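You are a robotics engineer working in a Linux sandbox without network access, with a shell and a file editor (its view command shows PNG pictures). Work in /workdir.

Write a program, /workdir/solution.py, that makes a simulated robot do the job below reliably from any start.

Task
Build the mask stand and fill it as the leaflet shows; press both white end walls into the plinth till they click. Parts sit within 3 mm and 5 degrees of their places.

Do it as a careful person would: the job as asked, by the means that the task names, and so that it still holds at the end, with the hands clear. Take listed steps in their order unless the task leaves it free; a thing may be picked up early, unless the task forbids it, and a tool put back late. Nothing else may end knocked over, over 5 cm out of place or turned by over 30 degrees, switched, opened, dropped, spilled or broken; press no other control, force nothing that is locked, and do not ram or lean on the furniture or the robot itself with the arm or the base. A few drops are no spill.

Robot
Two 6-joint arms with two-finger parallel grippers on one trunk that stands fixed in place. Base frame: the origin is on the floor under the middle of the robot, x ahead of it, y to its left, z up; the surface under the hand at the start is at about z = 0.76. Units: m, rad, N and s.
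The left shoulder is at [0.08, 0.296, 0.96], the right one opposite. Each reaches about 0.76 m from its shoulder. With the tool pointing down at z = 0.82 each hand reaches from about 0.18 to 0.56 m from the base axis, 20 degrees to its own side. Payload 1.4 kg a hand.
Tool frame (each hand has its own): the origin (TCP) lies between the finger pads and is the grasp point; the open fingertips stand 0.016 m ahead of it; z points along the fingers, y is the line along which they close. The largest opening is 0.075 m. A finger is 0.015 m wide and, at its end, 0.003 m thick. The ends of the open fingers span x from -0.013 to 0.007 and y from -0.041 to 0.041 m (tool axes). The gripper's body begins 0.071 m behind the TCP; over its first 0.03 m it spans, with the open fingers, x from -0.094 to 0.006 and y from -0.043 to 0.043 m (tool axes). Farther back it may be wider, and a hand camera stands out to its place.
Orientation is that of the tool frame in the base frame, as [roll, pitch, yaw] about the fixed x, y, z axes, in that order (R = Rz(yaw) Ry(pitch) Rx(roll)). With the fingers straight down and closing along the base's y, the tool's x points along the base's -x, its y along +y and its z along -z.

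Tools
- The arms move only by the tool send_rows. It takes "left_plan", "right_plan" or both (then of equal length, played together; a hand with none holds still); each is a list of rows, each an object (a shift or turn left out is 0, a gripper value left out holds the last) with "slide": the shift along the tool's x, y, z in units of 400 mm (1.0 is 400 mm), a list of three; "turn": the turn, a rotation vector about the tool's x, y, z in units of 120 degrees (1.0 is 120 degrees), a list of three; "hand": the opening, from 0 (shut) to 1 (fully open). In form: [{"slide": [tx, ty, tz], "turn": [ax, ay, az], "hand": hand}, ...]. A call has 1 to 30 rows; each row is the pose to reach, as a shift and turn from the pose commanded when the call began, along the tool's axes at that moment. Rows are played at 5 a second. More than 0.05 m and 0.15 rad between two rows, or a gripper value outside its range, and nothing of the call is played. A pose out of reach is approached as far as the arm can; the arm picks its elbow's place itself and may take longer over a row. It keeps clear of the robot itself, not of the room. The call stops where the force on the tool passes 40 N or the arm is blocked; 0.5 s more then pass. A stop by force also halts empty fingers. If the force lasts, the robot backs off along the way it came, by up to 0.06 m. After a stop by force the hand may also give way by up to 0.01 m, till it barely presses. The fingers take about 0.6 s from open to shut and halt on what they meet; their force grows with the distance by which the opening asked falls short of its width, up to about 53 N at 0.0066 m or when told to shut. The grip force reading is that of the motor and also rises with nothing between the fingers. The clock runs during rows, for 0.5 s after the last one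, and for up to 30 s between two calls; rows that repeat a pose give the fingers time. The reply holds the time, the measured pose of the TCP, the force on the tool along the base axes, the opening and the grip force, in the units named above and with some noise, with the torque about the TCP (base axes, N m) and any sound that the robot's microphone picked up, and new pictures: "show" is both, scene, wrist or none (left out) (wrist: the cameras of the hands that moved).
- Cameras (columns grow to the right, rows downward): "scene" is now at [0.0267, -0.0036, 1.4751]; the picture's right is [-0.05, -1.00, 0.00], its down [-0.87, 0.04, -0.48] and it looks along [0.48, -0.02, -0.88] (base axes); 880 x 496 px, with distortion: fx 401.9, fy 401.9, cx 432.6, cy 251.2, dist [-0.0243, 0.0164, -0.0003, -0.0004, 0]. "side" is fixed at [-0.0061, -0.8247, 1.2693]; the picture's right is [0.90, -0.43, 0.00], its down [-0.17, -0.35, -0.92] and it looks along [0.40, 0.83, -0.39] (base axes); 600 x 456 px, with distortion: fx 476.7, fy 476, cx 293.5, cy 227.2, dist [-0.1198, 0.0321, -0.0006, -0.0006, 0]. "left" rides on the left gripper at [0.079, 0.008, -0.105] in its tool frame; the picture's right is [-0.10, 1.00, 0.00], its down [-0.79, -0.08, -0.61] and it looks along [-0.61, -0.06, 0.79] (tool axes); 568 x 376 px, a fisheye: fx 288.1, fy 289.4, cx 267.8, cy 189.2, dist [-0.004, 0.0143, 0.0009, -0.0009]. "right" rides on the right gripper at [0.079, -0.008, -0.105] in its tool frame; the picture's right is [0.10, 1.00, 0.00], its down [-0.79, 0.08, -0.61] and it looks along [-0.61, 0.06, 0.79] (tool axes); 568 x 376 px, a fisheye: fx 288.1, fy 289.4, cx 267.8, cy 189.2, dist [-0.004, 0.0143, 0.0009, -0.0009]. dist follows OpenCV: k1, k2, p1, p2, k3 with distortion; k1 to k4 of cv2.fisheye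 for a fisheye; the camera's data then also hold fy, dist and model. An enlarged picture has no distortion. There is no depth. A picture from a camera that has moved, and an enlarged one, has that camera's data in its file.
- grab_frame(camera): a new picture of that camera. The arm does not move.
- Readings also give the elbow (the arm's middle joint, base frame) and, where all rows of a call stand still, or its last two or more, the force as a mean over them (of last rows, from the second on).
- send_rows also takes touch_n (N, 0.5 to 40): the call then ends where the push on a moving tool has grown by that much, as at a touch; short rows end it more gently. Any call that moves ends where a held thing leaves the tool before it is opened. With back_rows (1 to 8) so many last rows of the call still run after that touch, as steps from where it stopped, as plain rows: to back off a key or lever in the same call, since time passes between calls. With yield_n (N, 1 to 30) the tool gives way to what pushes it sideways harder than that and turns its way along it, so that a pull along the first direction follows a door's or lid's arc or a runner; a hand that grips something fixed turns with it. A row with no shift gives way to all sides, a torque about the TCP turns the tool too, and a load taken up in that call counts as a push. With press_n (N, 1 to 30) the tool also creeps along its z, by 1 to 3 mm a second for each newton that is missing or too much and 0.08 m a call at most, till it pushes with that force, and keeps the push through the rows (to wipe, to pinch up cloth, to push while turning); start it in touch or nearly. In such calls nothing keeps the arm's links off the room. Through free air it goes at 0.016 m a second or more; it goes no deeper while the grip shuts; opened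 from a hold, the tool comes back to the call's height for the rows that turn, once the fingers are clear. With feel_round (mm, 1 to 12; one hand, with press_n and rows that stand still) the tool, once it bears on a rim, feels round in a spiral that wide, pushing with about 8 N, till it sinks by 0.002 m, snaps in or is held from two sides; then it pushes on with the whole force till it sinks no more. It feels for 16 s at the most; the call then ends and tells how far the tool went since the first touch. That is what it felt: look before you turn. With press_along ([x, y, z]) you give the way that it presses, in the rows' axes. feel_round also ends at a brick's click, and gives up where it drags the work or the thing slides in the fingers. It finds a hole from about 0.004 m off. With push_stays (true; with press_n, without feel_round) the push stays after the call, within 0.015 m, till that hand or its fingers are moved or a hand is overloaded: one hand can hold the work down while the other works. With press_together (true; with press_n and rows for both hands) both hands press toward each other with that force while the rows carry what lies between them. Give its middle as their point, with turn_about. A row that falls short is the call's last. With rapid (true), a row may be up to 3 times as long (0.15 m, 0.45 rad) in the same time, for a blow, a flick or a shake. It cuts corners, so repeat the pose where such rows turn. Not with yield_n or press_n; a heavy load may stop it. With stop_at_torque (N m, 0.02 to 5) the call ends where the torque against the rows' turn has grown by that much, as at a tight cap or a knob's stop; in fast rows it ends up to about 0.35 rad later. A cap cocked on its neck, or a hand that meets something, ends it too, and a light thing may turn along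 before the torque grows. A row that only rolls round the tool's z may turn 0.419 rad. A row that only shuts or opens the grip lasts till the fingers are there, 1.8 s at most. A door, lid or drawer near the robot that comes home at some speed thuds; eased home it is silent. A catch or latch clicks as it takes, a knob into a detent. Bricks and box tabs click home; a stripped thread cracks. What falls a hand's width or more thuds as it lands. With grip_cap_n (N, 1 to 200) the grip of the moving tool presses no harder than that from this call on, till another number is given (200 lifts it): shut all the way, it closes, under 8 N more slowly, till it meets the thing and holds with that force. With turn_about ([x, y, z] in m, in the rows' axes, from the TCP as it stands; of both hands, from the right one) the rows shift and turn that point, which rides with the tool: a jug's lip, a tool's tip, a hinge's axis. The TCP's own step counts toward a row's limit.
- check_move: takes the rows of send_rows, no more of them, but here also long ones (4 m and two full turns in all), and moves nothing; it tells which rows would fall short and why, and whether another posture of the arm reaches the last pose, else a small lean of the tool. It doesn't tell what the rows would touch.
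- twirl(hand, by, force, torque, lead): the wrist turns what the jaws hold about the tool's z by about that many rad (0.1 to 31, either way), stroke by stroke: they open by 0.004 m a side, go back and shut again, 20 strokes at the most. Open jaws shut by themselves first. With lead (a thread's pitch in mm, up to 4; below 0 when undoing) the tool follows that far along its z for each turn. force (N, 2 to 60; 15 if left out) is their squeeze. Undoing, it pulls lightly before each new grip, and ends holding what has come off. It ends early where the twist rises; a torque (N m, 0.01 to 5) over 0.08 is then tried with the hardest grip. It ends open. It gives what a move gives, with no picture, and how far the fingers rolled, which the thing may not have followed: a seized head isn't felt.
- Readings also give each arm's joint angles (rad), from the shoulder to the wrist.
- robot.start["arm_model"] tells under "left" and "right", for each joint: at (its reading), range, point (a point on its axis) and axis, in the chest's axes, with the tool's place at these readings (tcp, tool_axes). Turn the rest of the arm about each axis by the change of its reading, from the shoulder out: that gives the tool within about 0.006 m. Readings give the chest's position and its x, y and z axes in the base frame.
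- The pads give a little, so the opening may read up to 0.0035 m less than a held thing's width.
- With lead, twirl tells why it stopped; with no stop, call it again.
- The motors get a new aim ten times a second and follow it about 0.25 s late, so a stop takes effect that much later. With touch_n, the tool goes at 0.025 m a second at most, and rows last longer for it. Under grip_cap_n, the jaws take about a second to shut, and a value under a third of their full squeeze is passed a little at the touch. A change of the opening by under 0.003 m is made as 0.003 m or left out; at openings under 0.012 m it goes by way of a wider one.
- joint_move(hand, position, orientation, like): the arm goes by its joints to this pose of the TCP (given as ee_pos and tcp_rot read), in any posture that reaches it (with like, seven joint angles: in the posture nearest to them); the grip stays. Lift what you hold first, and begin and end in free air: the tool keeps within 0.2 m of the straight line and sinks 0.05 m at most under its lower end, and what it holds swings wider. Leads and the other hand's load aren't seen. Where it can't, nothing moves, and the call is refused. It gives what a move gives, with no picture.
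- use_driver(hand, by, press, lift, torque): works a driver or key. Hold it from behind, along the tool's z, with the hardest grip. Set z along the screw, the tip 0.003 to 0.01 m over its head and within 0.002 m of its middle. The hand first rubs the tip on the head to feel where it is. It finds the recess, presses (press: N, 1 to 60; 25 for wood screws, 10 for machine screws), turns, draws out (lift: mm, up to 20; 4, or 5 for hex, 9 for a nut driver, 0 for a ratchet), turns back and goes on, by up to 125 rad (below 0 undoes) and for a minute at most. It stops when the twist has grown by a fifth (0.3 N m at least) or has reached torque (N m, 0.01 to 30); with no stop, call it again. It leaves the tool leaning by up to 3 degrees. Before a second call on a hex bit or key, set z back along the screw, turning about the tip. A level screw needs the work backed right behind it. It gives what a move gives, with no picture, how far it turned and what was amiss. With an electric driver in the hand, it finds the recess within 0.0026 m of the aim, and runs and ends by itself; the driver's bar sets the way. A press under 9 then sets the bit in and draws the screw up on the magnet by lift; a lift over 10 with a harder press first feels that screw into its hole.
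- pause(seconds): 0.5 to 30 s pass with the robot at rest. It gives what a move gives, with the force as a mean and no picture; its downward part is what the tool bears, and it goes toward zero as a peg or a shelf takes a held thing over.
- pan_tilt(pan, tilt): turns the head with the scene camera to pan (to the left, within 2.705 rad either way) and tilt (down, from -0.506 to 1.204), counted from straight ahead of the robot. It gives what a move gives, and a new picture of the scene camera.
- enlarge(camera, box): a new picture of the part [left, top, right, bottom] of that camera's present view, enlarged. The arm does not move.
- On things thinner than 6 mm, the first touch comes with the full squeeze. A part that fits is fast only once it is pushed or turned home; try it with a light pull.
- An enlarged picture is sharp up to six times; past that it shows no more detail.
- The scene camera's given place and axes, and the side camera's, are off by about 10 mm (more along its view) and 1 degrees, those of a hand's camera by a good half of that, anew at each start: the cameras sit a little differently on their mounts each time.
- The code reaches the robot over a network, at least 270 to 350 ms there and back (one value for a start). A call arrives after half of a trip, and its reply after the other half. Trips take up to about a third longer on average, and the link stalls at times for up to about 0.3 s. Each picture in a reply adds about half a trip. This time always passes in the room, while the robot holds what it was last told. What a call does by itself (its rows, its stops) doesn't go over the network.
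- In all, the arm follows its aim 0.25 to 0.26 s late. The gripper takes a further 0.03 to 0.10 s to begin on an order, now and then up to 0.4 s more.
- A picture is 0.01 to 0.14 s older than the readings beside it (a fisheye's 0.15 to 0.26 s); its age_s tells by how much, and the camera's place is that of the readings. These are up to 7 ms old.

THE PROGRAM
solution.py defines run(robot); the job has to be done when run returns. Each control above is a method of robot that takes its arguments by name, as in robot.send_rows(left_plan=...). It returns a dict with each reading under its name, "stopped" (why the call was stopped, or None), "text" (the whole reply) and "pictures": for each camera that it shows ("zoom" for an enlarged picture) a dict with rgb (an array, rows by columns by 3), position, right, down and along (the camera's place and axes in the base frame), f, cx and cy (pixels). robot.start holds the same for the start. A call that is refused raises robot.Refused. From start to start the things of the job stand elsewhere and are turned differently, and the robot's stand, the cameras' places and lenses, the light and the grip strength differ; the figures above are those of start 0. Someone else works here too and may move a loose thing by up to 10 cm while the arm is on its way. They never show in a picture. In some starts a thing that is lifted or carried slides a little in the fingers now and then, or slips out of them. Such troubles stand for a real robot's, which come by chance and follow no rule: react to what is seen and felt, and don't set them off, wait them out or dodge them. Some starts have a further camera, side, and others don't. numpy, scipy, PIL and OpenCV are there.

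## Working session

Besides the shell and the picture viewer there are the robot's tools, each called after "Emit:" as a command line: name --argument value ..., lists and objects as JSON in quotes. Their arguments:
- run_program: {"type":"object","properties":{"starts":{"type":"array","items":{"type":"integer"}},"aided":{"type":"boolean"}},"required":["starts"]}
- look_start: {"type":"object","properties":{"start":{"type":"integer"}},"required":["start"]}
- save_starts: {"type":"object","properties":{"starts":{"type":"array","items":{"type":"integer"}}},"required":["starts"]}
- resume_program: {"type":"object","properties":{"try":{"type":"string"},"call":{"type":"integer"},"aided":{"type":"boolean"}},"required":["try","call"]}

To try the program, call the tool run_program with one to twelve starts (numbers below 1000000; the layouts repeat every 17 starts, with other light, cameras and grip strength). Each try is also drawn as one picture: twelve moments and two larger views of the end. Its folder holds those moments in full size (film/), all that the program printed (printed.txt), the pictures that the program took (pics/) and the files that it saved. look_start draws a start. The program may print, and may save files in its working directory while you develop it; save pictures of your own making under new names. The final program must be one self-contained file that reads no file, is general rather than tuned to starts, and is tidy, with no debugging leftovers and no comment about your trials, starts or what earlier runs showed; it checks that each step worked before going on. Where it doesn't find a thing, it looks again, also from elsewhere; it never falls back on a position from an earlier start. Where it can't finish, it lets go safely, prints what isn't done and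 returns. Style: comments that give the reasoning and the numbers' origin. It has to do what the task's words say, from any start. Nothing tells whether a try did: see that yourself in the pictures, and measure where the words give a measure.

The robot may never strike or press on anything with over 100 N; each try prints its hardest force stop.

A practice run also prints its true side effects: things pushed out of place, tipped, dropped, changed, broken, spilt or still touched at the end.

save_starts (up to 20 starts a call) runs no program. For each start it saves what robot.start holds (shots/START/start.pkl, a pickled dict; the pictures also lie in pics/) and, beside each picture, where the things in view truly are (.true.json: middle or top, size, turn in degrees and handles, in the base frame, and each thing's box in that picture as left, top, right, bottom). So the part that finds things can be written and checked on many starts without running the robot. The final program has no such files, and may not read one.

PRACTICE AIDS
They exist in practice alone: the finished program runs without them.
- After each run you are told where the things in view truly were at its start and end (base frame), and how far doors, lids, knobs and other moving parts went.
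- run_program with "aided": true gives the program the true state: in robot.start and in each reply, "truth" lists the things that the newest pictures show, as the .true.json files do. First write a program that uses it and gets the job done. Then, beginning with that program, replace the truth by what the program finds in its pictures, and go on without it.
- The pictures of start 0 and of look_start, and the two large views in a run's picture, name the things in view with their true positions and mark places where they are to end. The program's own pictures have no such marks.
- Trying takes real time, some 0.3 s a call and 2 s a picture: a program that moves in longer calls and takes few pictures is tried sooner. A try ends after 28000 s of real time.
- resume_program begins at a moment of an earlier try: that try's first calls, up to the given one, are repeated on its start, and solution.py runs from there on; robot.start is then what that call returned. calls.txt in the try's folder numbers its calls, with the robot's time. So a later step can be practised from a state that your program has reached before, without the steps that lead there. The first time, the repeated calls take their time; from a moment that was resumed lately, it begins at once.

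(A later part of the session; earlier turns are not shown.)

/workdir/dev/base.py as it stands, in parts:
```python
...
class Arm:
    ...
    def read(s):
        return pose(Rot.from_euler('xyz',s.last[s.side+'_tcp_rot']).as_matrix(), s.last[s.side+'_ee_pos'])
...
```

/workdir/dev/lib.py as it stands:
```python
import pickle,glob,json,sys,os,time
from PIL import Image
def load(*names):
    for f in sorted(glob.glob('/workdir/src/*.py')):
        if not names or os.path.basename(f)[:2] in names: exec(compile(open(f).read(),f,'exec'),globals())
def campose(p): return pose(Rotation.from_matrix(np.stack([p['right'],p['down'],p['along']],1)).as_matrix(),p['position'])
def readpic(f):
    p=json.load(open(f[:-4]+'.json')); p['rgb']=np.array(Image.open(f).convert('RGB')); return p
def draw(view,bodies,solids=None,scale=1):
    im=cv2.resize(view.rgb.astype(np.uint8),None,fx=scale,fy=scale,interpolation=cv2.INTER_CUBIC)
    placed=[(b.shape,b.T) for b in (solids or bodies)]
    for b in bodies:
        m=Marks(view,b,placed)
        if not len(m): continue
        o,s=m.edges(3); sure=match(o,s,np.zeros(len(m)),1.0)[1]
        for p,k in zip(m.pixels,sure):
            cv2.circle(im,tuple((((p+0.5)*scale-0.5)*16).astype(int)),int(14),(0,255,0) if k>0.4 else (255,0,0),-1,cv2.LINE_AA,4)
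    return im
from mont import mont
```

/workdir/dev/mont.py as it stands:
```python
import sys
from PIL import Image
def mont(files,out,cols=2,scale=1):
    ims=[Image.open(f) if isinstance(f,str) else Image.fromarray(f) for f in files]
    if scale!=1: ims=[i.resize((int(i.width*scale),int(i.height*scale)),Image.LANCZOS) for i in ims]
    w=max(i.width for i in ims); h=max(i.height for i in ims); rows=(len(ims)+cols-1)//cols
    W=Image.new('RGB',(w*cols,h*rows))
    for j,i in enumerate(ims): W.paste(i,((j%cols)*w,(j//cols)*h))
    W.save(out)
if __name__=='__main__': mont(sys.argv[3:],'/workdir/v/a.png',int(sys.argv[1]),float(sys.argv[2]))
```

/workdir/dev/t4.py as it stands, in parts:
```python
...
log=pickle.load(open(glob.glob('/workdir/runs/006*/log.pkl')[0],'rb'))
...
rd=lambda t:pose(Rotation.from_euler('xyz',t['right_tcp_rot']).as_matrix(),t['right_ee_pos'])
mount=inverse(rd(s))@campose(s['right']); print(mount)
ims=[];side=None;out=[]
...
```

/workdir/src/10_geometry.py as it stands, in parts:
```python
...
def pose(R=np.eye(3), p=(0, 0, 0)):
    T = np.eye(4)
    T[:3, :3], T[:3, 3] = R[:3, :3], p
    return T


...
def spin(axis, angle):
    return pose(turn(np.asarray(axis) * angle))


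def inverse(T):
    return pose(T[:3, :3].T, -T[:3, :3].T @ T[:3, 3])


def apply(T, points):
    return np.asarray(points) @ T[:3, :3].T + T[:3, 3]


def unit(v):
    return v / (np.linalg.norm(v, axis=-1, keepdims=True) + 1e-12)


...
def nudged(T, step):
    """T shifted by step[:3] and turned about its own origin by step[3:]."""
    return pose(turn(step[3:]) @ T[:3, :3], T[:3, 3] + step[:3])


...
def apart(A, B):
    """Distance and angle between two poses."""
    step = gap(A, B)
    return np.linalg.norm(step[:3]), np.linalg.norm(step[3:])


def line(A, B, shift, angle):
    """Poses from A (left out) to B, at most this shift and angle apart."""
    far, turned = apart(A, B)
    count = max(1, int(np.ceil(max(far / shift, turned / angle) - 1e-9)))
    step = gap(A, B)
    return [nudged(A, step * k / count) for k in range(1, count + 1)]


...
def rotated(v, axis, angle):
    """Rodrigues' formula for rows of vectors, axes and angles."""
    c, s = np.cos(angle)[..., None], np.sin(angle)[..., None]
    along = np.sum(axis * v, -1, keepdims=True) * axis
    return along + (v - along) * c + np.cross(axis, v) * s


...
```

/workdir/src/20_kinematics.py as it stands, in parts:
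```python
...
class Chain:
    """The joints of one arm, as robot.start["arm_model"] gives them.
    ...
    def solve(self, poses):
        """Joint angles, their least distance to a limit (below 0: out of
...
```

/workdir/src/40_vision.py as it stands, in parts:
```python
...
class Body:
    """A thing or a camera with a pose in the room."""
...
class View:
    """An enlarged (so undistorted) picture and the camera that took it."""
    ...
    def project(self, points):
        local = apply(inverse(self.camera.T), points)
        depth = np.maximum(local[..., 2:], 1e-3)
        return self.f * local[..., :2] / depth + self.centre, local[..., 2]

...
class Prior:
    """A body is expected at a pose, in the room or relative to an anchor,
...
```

View /workdir/v/a.png

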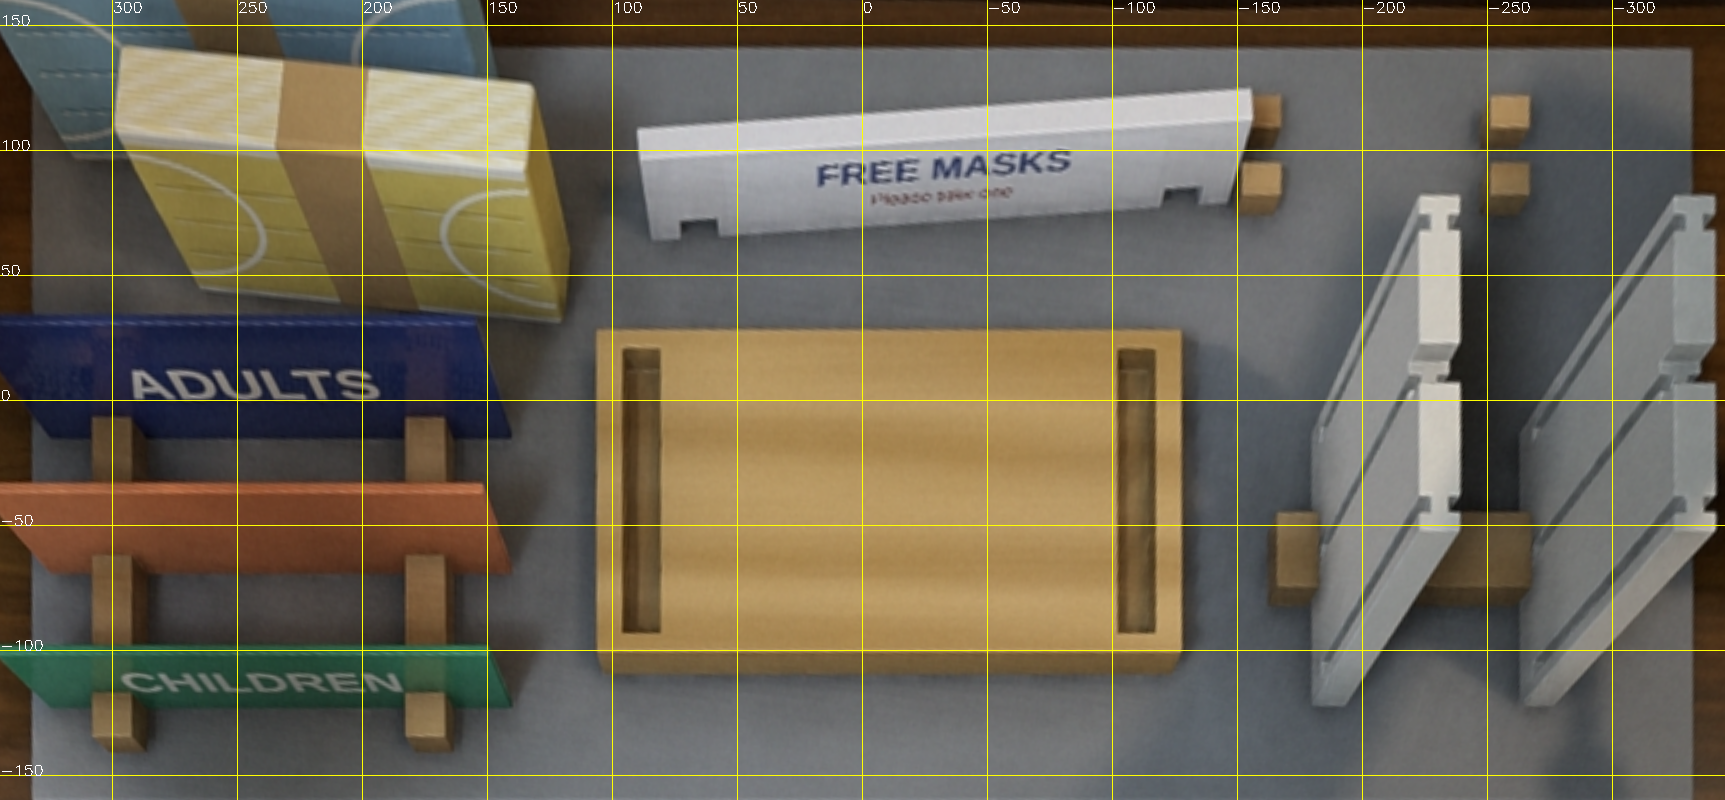

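```bash
cd /workdir/dev; sed -i "s/campose(s\['right'\])/campose(s['pictures']['right'])/" t4.py; python3 t4.py && echo ok
```

```text
[[ 0.1  -0.79 -0.61  0.08]
 [ 1.    0.08  0.06 -0.01]
 [-0.   -0.61  0.79 -0.11]
 [ 0.    0.    0.    1.  ]]
g [ 1.01 -2.23 -1.4 ] [ 1.38 -2.07 -5.14] [0.625, 0.511, 0.0, 1.557, 1.063, 1.578, 1.059] 0.7
g [-0.62  2.18 -2.04] [ 1.74 -1.04 -5.17] [0.764, 0.593, 0.0, 1.428, 1.114, 1.574, -0.361] 0.84
g [-0.49  2.15 -2.11] [ 1.95 -1.04 -5.18] [0.766, 0.595, 0.0, 1.415, 1.122, 1.578, -0.356] 0.75
b [ 1.13 -1.56 -1.32] [ 1.62 -2.44 -4.75] [0.291, 0.271, 0.0, 1.552, 1.25, 1.604, 0.293] 0.82
b [ 0.84 -1.26  1.57] [ 3.12 -2.19 -4.1 ] [0.26, 0.346, 0.0, 1.403, 1.061, 1.646, 0.243] 0.94
b [-1.2  -0.89  5.5 ] [ 3.24 -2.32 -4.21] [0.33, 0.564, 0.0, 1.236, 0.773, 1.752, 0.274] 0.91
b [-0.29  0.17  0.77] [ 4.22 -1.46 -3.95] [0.833, 0.71, 0.0, 0.986, 1.058, 1.943, 0.754] 0.85
b [-3.72  4.97 -2.19] [ 2.56 -0.95 -4.64] [0.761, 0.613, 0.0, 1.176, 1.223, 1.695, -0.81] 0.9
b [-2.15  5.11 -2.12] [ 1.68 -0.62 -5.15] [0.89, 0.435, 0.0, 1.422, 1.278, 1.58, -0.684] 0.79
b [ 0.11 -3.65 -1.52] [ 0.93 -2.75 -4.85] [0.253, 0.042, 0.0, 1.871, 1.236, 1.576, 1.03] 0.72
b [ 1.12 -1.43 -1.04] [ 2.37 -1.9  -4.98] [0.585, 0.675, 0.0, 1.283, 1.047, 1.656, 0.588] 0.77
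s [ 0.54 -0.27 -0.85] [ 2.45 -1.89 -4.74] [0.581, 0.696, 0.0, 1.246, 1.049, 1.656, 0.583] 0.79
s [ 1.19 -1.36 -1.68] [ 2.26 -1.85 -4.95] [0.59, 0.693, 0.0, 1.29, 1.038, 1.656, 0.586] 0.77
s [ 1.42 -1.37 -1.08] [ 2.47 -1.84 -4.87] [0.593, 0.696, 0.0, 1.246, 1.045, 1.656, 0.588] 0.8
s [-0.27  0.73 -1.61] [ 2.37 -1.86 -4.6 ] [0.585, 0.693, 0.0, 1.279, 1.035, 1.656, 0.578] 0.78
s [ 0.89 -0.27 -1.42] [ 2.37 -1.85 -4.78] [0.588, 0.695, 0.0, 1.257, 1.049, 1.656, 0.579] 0.79
s [ 0.88 -1.01 -1.23] [ 2.46 -1.87 -4.78] [0.59, 0.695, 0.0, 1.272, 1.026, 1.656, 0.581] 0.78
s [ 0.42 -0.41 -1.38] [ 2.45 -1.88 -4.72] [0.588, 0.695, 0.0, 1.271, 1.026, 1.656, 0.581] 0.79
ok
```

View /workdir/v/a.png

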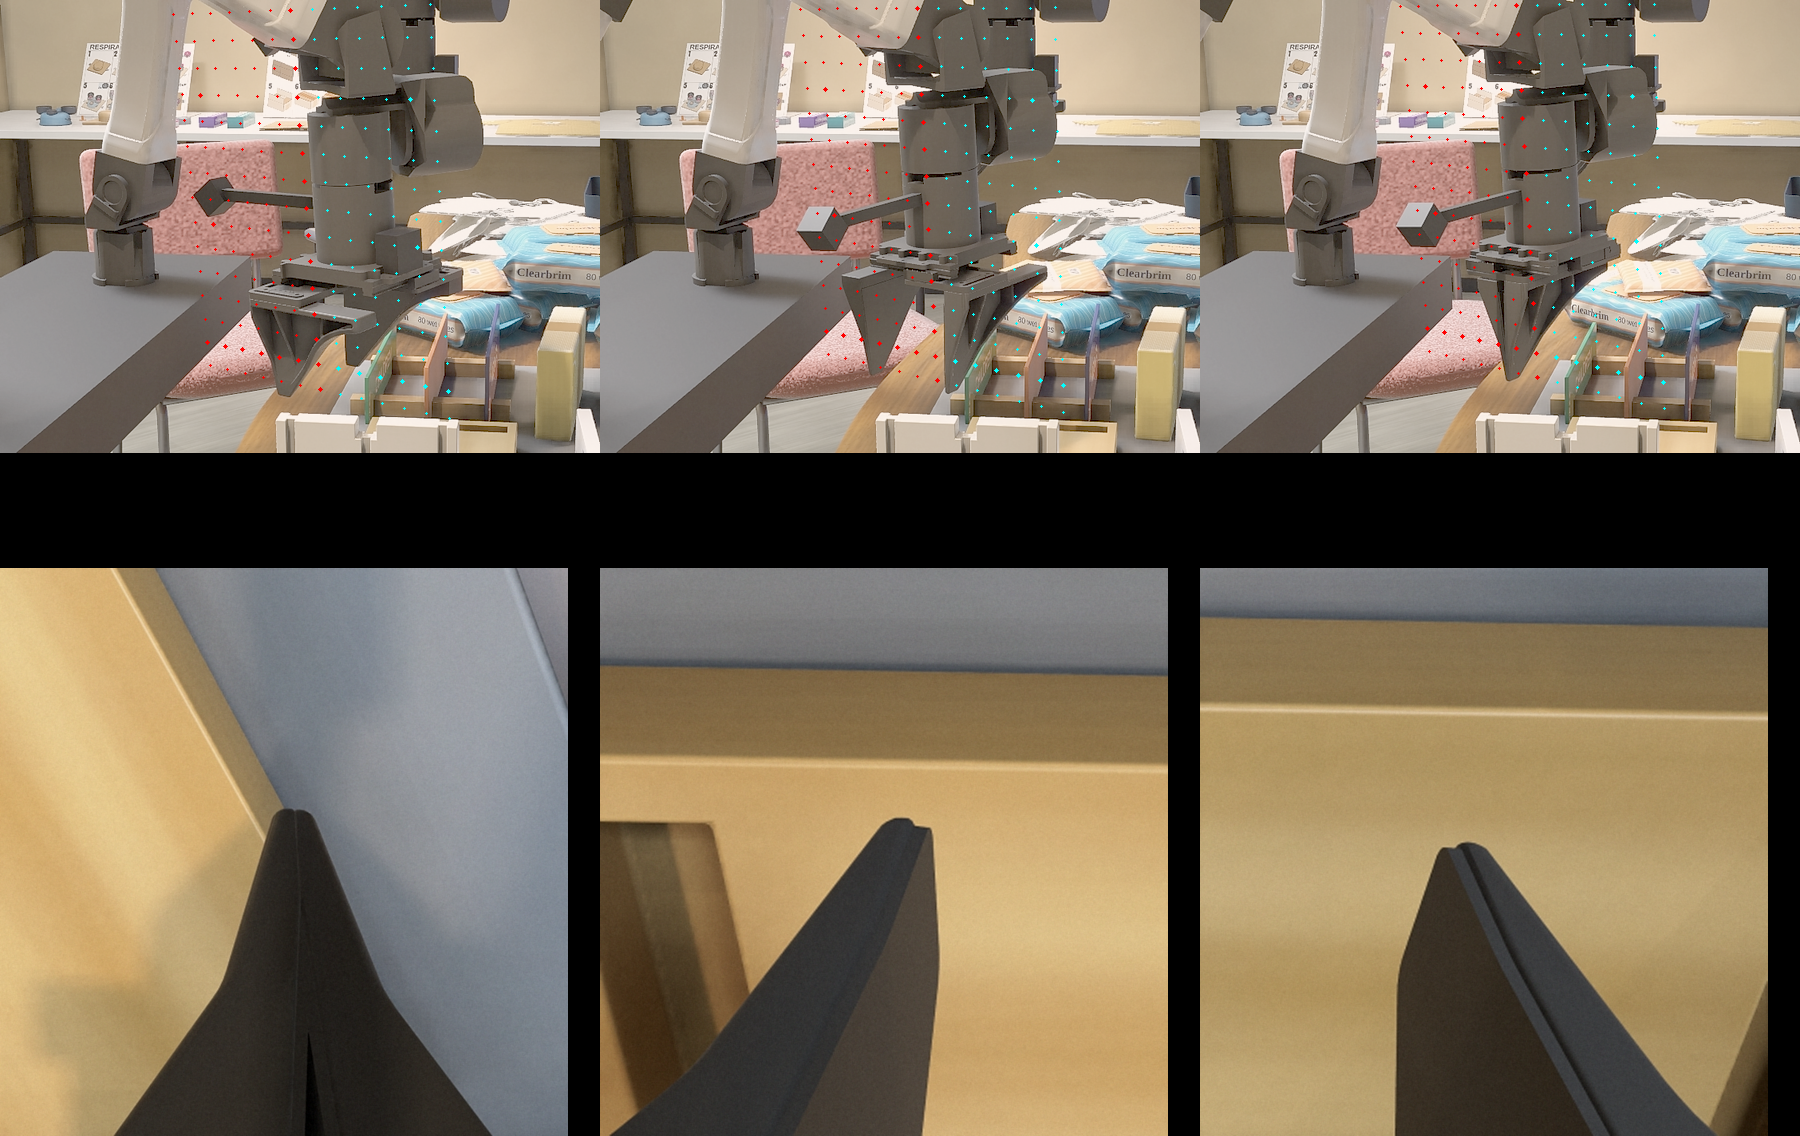

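```bash
cd /workdir/dev; cat > t5.py <<'EOF'
exec(open('t4.py').read().split('ims=[]')[0])
ims=[];side=None
def hand(o):
    bx=[]
    for s in(-1,1):
        for z0,z1,x0,th in((0,16,-12,6),(-15,0,-20,10),(-30,-15,-30,15),(-45,-30,-45,21),(-62,-45,-75,27)):
            bx.append((x0,7,min(s*o,s*(o+th)),max(s*o,s*(o+th)),z0,z1))
    bx+=[(-94,6,-43,43,-85,-62),(-74,-14,-30,30,-195,-85),(66,100,-22,6,-128,-96)]
    return bx
for cam,tag,p,r in log[:7]:
    T=campose(p); c=Body('cam',None,T); v=View(p,c)
    if cam=='side' and side is not None:
        c.T=side; im=v.rgb.copy(); im=(255*(im/255)**0.5).astype(np.uint8); im=cv2.resize(im,None,fx=2.2,fy=2.2,interpolation=cv2.INTER_CUBIC)
        for b in hand(r['right_gripper_width']*500):
            C=np.array([[b[i],b[2+j],b[4+k]] for i in(0,1) for j in(0,1) for k in(0,1)])*MM
            u=((v.project(apply(H,C))[0]+.5)*2.2-.5).astype(int)
            for i in range(8):
                for d in(1,2,4):
                    if not i&d: cv2.line(im,tuple(u[i]),tuple(u[i|d]),(255,255,0),1)
        ims.append(im[150:950,370:1100]); continue
    if cam=='right': c.T=nudged(T,np.r_[0,0,-0.004,np.array([1,-2,-4.7])*DEG])
    F=Fit([v],B,B,[c],[Prior(c,c.T,8,1.5)],tries=100); F=Fit([v],B,B,[c],[Prior(c,c.T,3,.7)],tries=30)
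    if cam=='side': side=c.T; continue
    H=c.T@inverse(mount)
mont(ims[:2],'/workdir/v/a.png',2)
EOF
python3 t5.py >/dev/null
```

```text
(no output)
```

View /workdir/v/a.png

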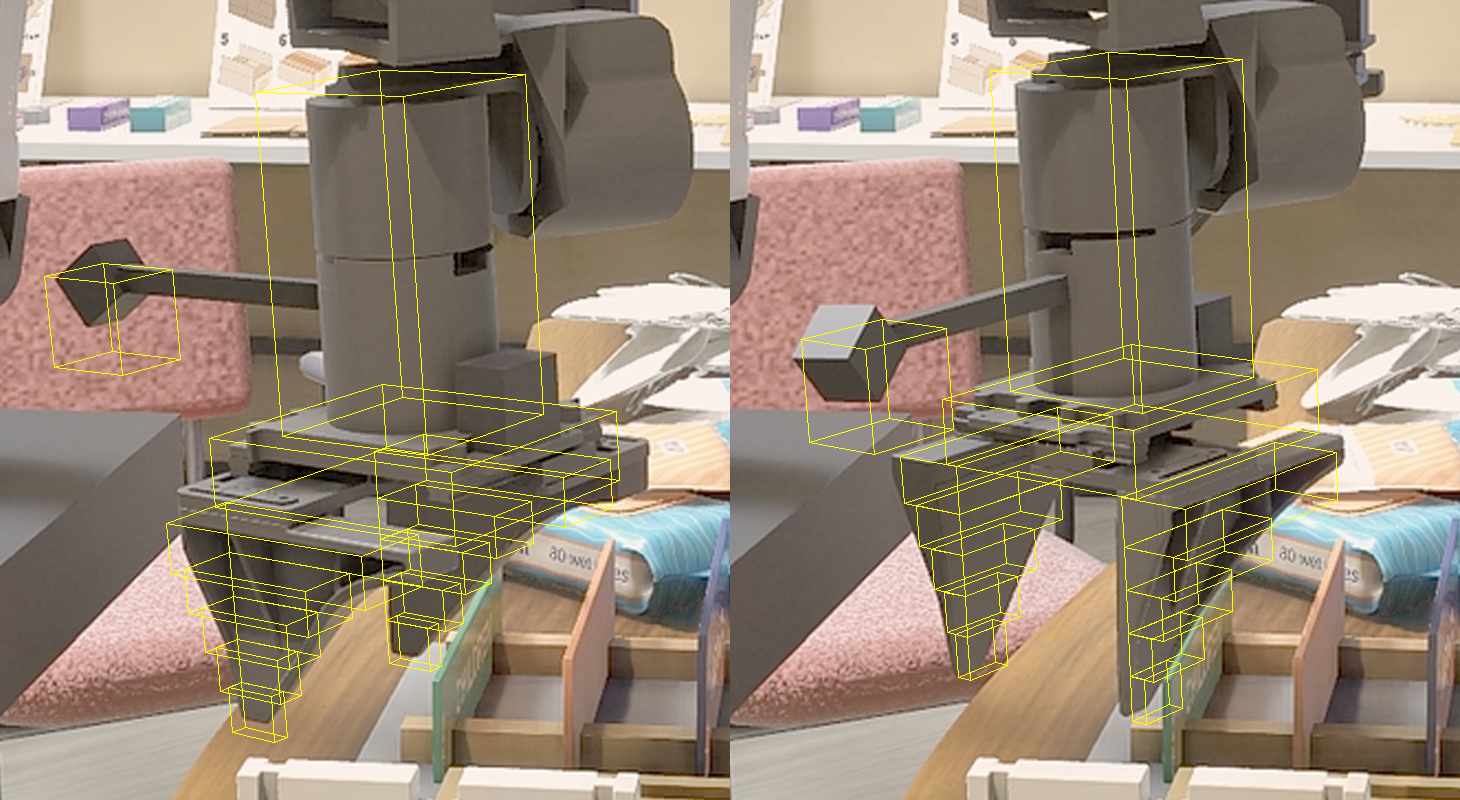

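```bash
cd /workdir; cat > src/50_clearance.py <<'EOF'


# -------------------------------------------------------------- clearance

def hand_boxes(opening):
    """The hand in its tool frame (mm), taken from pictures of it: two
    wedge-shaped fingers in steps, the carriage, the motor and the camera."""
    half = opening / 2 / MM
    steps = ((0, 16, -12, 5), (-15, 0, -20, 10), (-30, -15, -30, 15),
             (-45, -30, -45, 21), (-56, -45, -65, 25), (-71, -56, -90, 28))
    fingers = [(x0, 7, *sorted((s * half, s * (half + thick))), z0, z1)
               for s in (-1, 1) for z0, z1, x0, thick in steps]
    return fingers + [(-94, 6, -45, 45, -92, -71), (-76, -12, -32, 32, -195, -92),
                      (68, 108, -24, 24, -140, -103)]


class Boxes:
    """Oriented boxes: for each of several moments, the same set of them."""

    def __init__(self, middles, axes, halves):
        self.middles, self.axes = middles, axes
        self.halves = np.broadcast_to(halves, middles.shape)

    @classmethod
    def riding(cls, poses, corners):
        """Boxes (low and high corner) that ride with each of the poses."""
        T = np.asarray(poses).reshape(-1, 4, 4)
        corners = np.asarray(corners).reshape(-1, 2, 3)
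        middles = corners.mean(1) @ T[:, :3, :3].transpose(0, 2, 1)
        axes = np.repeat(T[:, None, :3, :3], len(corners), 1)
        return cls(middles + T[:, None, :3, 3], axes,
                   (corners[:, 1] - corners[:, 0]) / 2)

    @classmethod
    def join(cls, sets):
        return cls(*(np.concatenate([getattr(s, name) for s in sets], 1)
                     for name in ("middles", "axes", "halves")))

    def clearance(self, fixed, enough=0.04):
        """For each moment, the least gap to a fixed set of boxes, by the
        separating-axis test. Gaps over `enough` aren't told apart."""
        least = np.full(len(self.middles), enough)
        between = fixed.middles[0] - self.middles[:, :, None]
        local = np.einsum("nabi,bij->nabj", between, fixed.axes[0])
        rough = (np.linalg.norm(np.maximum(abs(local) - fixed.halves[0], 0), axis=3)
                 - np.linalg.norm(self.halves, axis=2)[..., None])
        n, a, b = np.nonzero(rough < enough)
        A = self.axes[n, a].transpose(0, 2, 1)
        B = fixed.axes[0, b].transpose(0, 2, 1)
        crossed = np.cross(A[:, :, None], B[:, None]).reshape(-1, 9, 3)
        ways = unit(np.concatenate([A, B, crossed], 1))
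        gaps = abs(ways @ between[n, a, b, :, None])
        for axes, halves in ((A, self.halves[n, a]), (B, fixed.halves[0, b])):
            gaps -= abs(ways @ axes.transpose(0, 2, 1)) @ halves[..., None]
        gaps[np.linalg.norm(ways, axis=2) < 0.5] = -1
        np.minimum.at(least, n, gaps.max((1, 2), initial=-1))
        return least


def corners_of(boxes):
    return np.array(boxes, float).reshape(-1, 3, 2).transpose(0, 2, 1) * MM


def arm_boxes(chain, poses, opening):
    """The hand, the wrist and the two long links at each tool pose."""
    elbow, wrist, cross = chain.solve(poses)[2].transpose(1, 0, 2)
    hinge = unit(np.cross(Z, cross - chain.points[0]))
    # The wrist's link runs 0.0735 m down and 0.04 m back to the crossing;
    # the sideways hinge's motor sticks out 0.1 m ahead of that.
    ahead = rotated(unit(wrist - cross), hinge, np.array(90 * DEG))
    outward = rotated(ahead, hinge, np.array(np.arctan2(0.04, 0.0735)))
    links = ((chain.shoulder + 0 * elbow, elbow, 0.04), (elbow, wrist, 0.036),
             (wrist, cross, 0.04), (cross, cross + 0.07 * outward, 0.034))
    sets = [Boxes.riding(poses, corners_of(hand_boxes(opening)))]
    for start, end, half in links:
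        along = unit(end - start)
        axes = np.stack([along, hinge, np.cross(along, hinge)], 2)
        halves = np.full(start.shape, half)
        halves[:, 0] = np.linalg.norm(end - start, axis=1) / 2 + 0.8 * half
        sets.append(Boxes((start + end)[:, None] / 2, axes[:, None],
                          halves[:, None]))
    return Boxes.join(sets)
EOF
cat > dev/layouts.py <<'EOF'
from lib import *
def truth_pose(t,shape):
    # part frame: x thickness, y length
    yaw=t['yaw']*DEG+(0 if 'wall' in t['name'] else 90*DEG)
    R=spin(Z,yaw)
    if t['tilt']>5:
        if R[0,0]<0: R=spin(Z,yaw+np.pi)
        R=R@spin(Y,t['tilt']*DEG)
    return at(*t['centre'])@R@at(*-shape.middle)
def layout(i):
    seen={}
    for f in glob.glob(f'/workdir/shots/{i}/pics/*.true.json'):
        for t in json.load(open(f))['things']: seen[(t['name'],tuple(t['centre']))]=t
    return things(seen.values())
def things(ts):
    out={}; walls=[]
    for t in ts:
        n=t['name']
        if n=='grey parts board': out['board']=at(t['centre'][0],t['centre'][1],0.7705)
        elif n=='mask stand plinth': out['plinth']=truth_pose(t,PLINTH)
        elif n=='header rail': out['rail']=truth_pose(t,RAIL)
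        elif n.endswith('panel'): out[n]=truth_pose(t,PANELS[n.split()[0]])
        elif n.endswith('bundle'): out[n.split()[0]+' bundle']=truth_pose(t,BUNDLES[n.split()[0]])
        elif 'wall' in n: walls.append(truth_pose(t,WALL))
    for k,w in enumerate(sorted(walls,key=lambda T:-T[1,3])): out[f'wall {k+1}']=w
    return out
SH={'board':BOARD,'plinth':PLINTH,'rail':RAIL,'wall 1':WALL,'wall 2':WALL,**{c+' panel':s for c,s in PANELS.items()},**{c+' bundle':s for c,s in BUNDLES.items()}}
EOF
cat > dev/t6.py <<'EOF'
import lib; lib.load('10','20','30','35','40','50')
from layouts import *
import itertools
s=pickle.load(open('/workdir/shots/6/start.pkl','rb'))
ch=pose(np.array(s['chest axes']).T,s['chest position'])
C={k:Chain(s['arm_model'][k],ch) for k in ('left','right')}
def grasp(shape,side,tilt,y,depth):
    return at(0,y,shape.high[2]-depth)@spin(X,tilt)@spin(Z,-side*90*DEG)@DOWN
def obst(L,skip):
    return Boxes.join([Boxes.riding(T,[SH[n].low,SH[n].high]) for n,T in L.items() if n!=skip]+[Boxes.riding(L['board'],BLOCKS.boxes),Boxes.riding(at(),corners_of([(0,1500,-1000,1000,700,760)]))])
goals={'wall 1':at(0,.098,.008)@spin(Z,90*DEG),'wall 2':at(0,-.098,.008)@spin(Z,90*DEG),'blue panel':at(.047,0,.022),'orange panel':at(0,0,.022),'green panel':at(-.047,0,.022),'blue bundle':at(.0235,0,.022),'yellow bundle':at(-.0235,0,.022),'rail':at(0,0,.117)}
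entry={'wall 1':.03,'wall 2':.03,'blue panel':.124,'orange panel':.124,'green panel':.124,'blue bundle':.124,'yellow bundle':.07,'rail':.03}
for i in map(int,sys.argv[1:]):
    L=layout(i); print('---',i,L['plinth'][:2,3].round(3))
    for n,g in goals.items():
        sh=SH[n]; G=L['plinth']@g; res=[]
        if L[n][2,2]<0.9: print(n,'lying'); L[n]=G; continue
        O=obst(L,n); op=sh.size[0]
        cand=[(a,sd,fl,t,y,d) for a in C for sd in(1,-1) for fl in(0,1) for t in range(-70,71,10) for y in (range(-60,61,15) if 'wall' not in n else (-24,0,24)) for d in (10,20,30,45) if d<sh.size[2]/MM-17]
        for a in C:
            cc=[c for c in cand if c[0]==a]
            Gs=np.array([grasp(sh,c[1],c[3]*DEG,c[4]*MM,c[5]*MM) for c in cc]); F=np.array([spin(Z,np.pi*c[2]) for c in cc])
            P=[L[n]@Gs,at(z=.025)@L[n]@Gs,at(z=entry[n])@G@F@Gs,G@F@Gs]
            sp=np.array([C[a].solve(p)[1] for p in P]); ok=sp[2:].min(0)>0.06
            if not ok.any(): continue
            cl0=arm_boxes(C[a],P[0][ok],op+0.02).clearance(O); cl1=arm_boxes(C[a],P[3][ok],op+0.008).clearance(O)
            own=Boxes.riding(Gs[ok],corners_of(hand_boxes(op)[-3:])).clearance(Boxes.riding(at(),[sh.low,sh.high]))
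            for c,s0,c0,c1,o in zip([c for c,k in zip(cc,ok) if k],sp[:2,ok].min(0),cl0,cl1,own):
                if c1>0.003 and o>0.004: res.append(((s0<0.06 or c0<0.003)*1e4+c[3]**2+.3*c[4]**2+(c[5]-20)**2,c,round(c0/MM),round(c1/MM)))
        res.sort()
        print(n,[(r[0]>=1e4 and 'NOPICK' or '',)+r[1]+r[2:] for r in res[:1]],sum(r[0]<1e4 for r in res))
        L[n]=G
EOF
cd dev; python3 t6.py 4 11 15 9 2 16 7
```

```text
--- 4 [0.475 0.02 ]
wall 1 [('', 'right', -1, 1, 40, 0, 30, 33, 40)] 57
wall 2 [('', 'right', -1, 1, 10, 0, 20, 40, 40)] 70
blue panel [('', 'left', 1, 0, -40, 15, 20, 7, 11)] 8
orange panel [('', 'left', 1, 0, -20, 15, 20, 20, 9)] 25
green panel [('', 'left', 1, 0, -10, 15, 10, 20, 9)] 23
blue bundle [] 0
yellow bundle [] 0
rail [('', 'left', -1, 1, 20, 0, 20, 7, 10)] 93
--- 11 [ 0.475 -0.08 ]
wall 1 [('', 'right', -1, 1, 20, 0, 20, 33, 40)] 54
wall 2 [('', 'right', -1, 1, 0, 0, 20, 40, 40)] 78
blue panel [('', 'left', 1, 0, -60, -15, 20, 4, 3)] 3
orange panel [('', 'left', 1, 0, -40, 0, 20, 20, 11)] 7
green panel [('', 'left', 1, 0, -20, 30, 20, 9, 9)] 14
blue bundle [] 0
yellow bundle [] 0
rail lying
--- 15 [0.475 0.07 ]
wall 1 [('', 'left', -1, 1, 30, -24, 20, 33, 40)] 61
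wall 2 [('', 'right', -1, 1, 10, -24, 20, 40, 40)] 83
blue panel [('', 'left', 1, 0, -30, 0, 45, 8, 5)] 19
orange panel [('', 'left', 1, 0, -20, 15, 20, 20, 9)] 30
green panel [('', 'left', -1, 1, 10, 0, 10, 14, 6)] 30
blue bundle [] 0
yellow bundle lying
rail [('', 'right', 1, 1, -30, 30, 20, 7, 10)] 26
--- 9 [ 0.425 -0.13 ]
wall 1 [('', 'right', -1, 1, 10, 0, 20, 34, 40)] 65
wall 2 [('', 'right', -1, 1, 0, 0, 20, 40, 40)] 83
blue panel [('', 'left', 1, 0, -50, 0, 20, 16, 17)] 6
orange panel [('', 'left', 1, 0, -30, 30, 20, 20, 10)] 10
green panel [('', 'right', -1, 0, 10, 0, 10, 14, 6)] 17
blue bundle [] 0
yellow bundle [] 0
rail [('', 'right', -1, 0, 10, -15, 10, 4, 20)] 229
--- 2 [0.425 0.02 ]
wall 1 [('', 'right', -1, 1, 30, -24, 20, 33, 40)] 74
wall 2 [('', 'right', -1, 1, 0, 0, 20, 40, 40)] 74
blue panel [('', 'left', 1, 0, -20, 15, 30, 20, 9)] 35
orange panel [('', 'left', 1, 0, -10, 15, 20, 20, 11)] 37
green panel [('', 'left', -1, 1, 0, -15, 10, 19, 10)] 33
blue bundle [] 0
yellow bundle [] 0
rail [('', 'right', -1, 0, 10, -30, 20, 8, 10)] 57
--- 16 [0.325 0.07 ]
wall 1 [('', 'left', -1, 1, 10, 0, 20, 34, 40)] 132
wall 2 [('', 'right', -1, 1, 0, 0, 20, 40, 40)] 121
blue panel [('', 'left', -1, 1, 0, -15, 20, 10, 12)] 97
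orange panel [('', 'left', -1, 1, 0, -15, 20, 19, 12)] 57
green panel [('', 'left', -1, 1, 0, -15, 10, 19, 10)] 24
blue bundle lying
yellow bundle [] 0
rail lying
--- 7 [ 0.325 -0.03 ]
wall 1 [('', 'right', -1, 1, 0, 0, 30, 31, 40)] 86
wall 2 [('', 'right', -1, 1, 0, 0, 20, 40, 40)] 79
blue panel [('', 'left', 1, 0, -10, 15, 20, 20, 22)] 66
orange panel [('', 'left', -1, 1, 10, 0, 20, 15, 8)] 49
green panel [('', 'left', -1, 1, 0, -15, 10, 20, 10)] 31
blue bundle [] 0
yellow bundle [] 0
rail [('', 'right', -1, 0, 0, 0, 20, 8, 11)] 80
```

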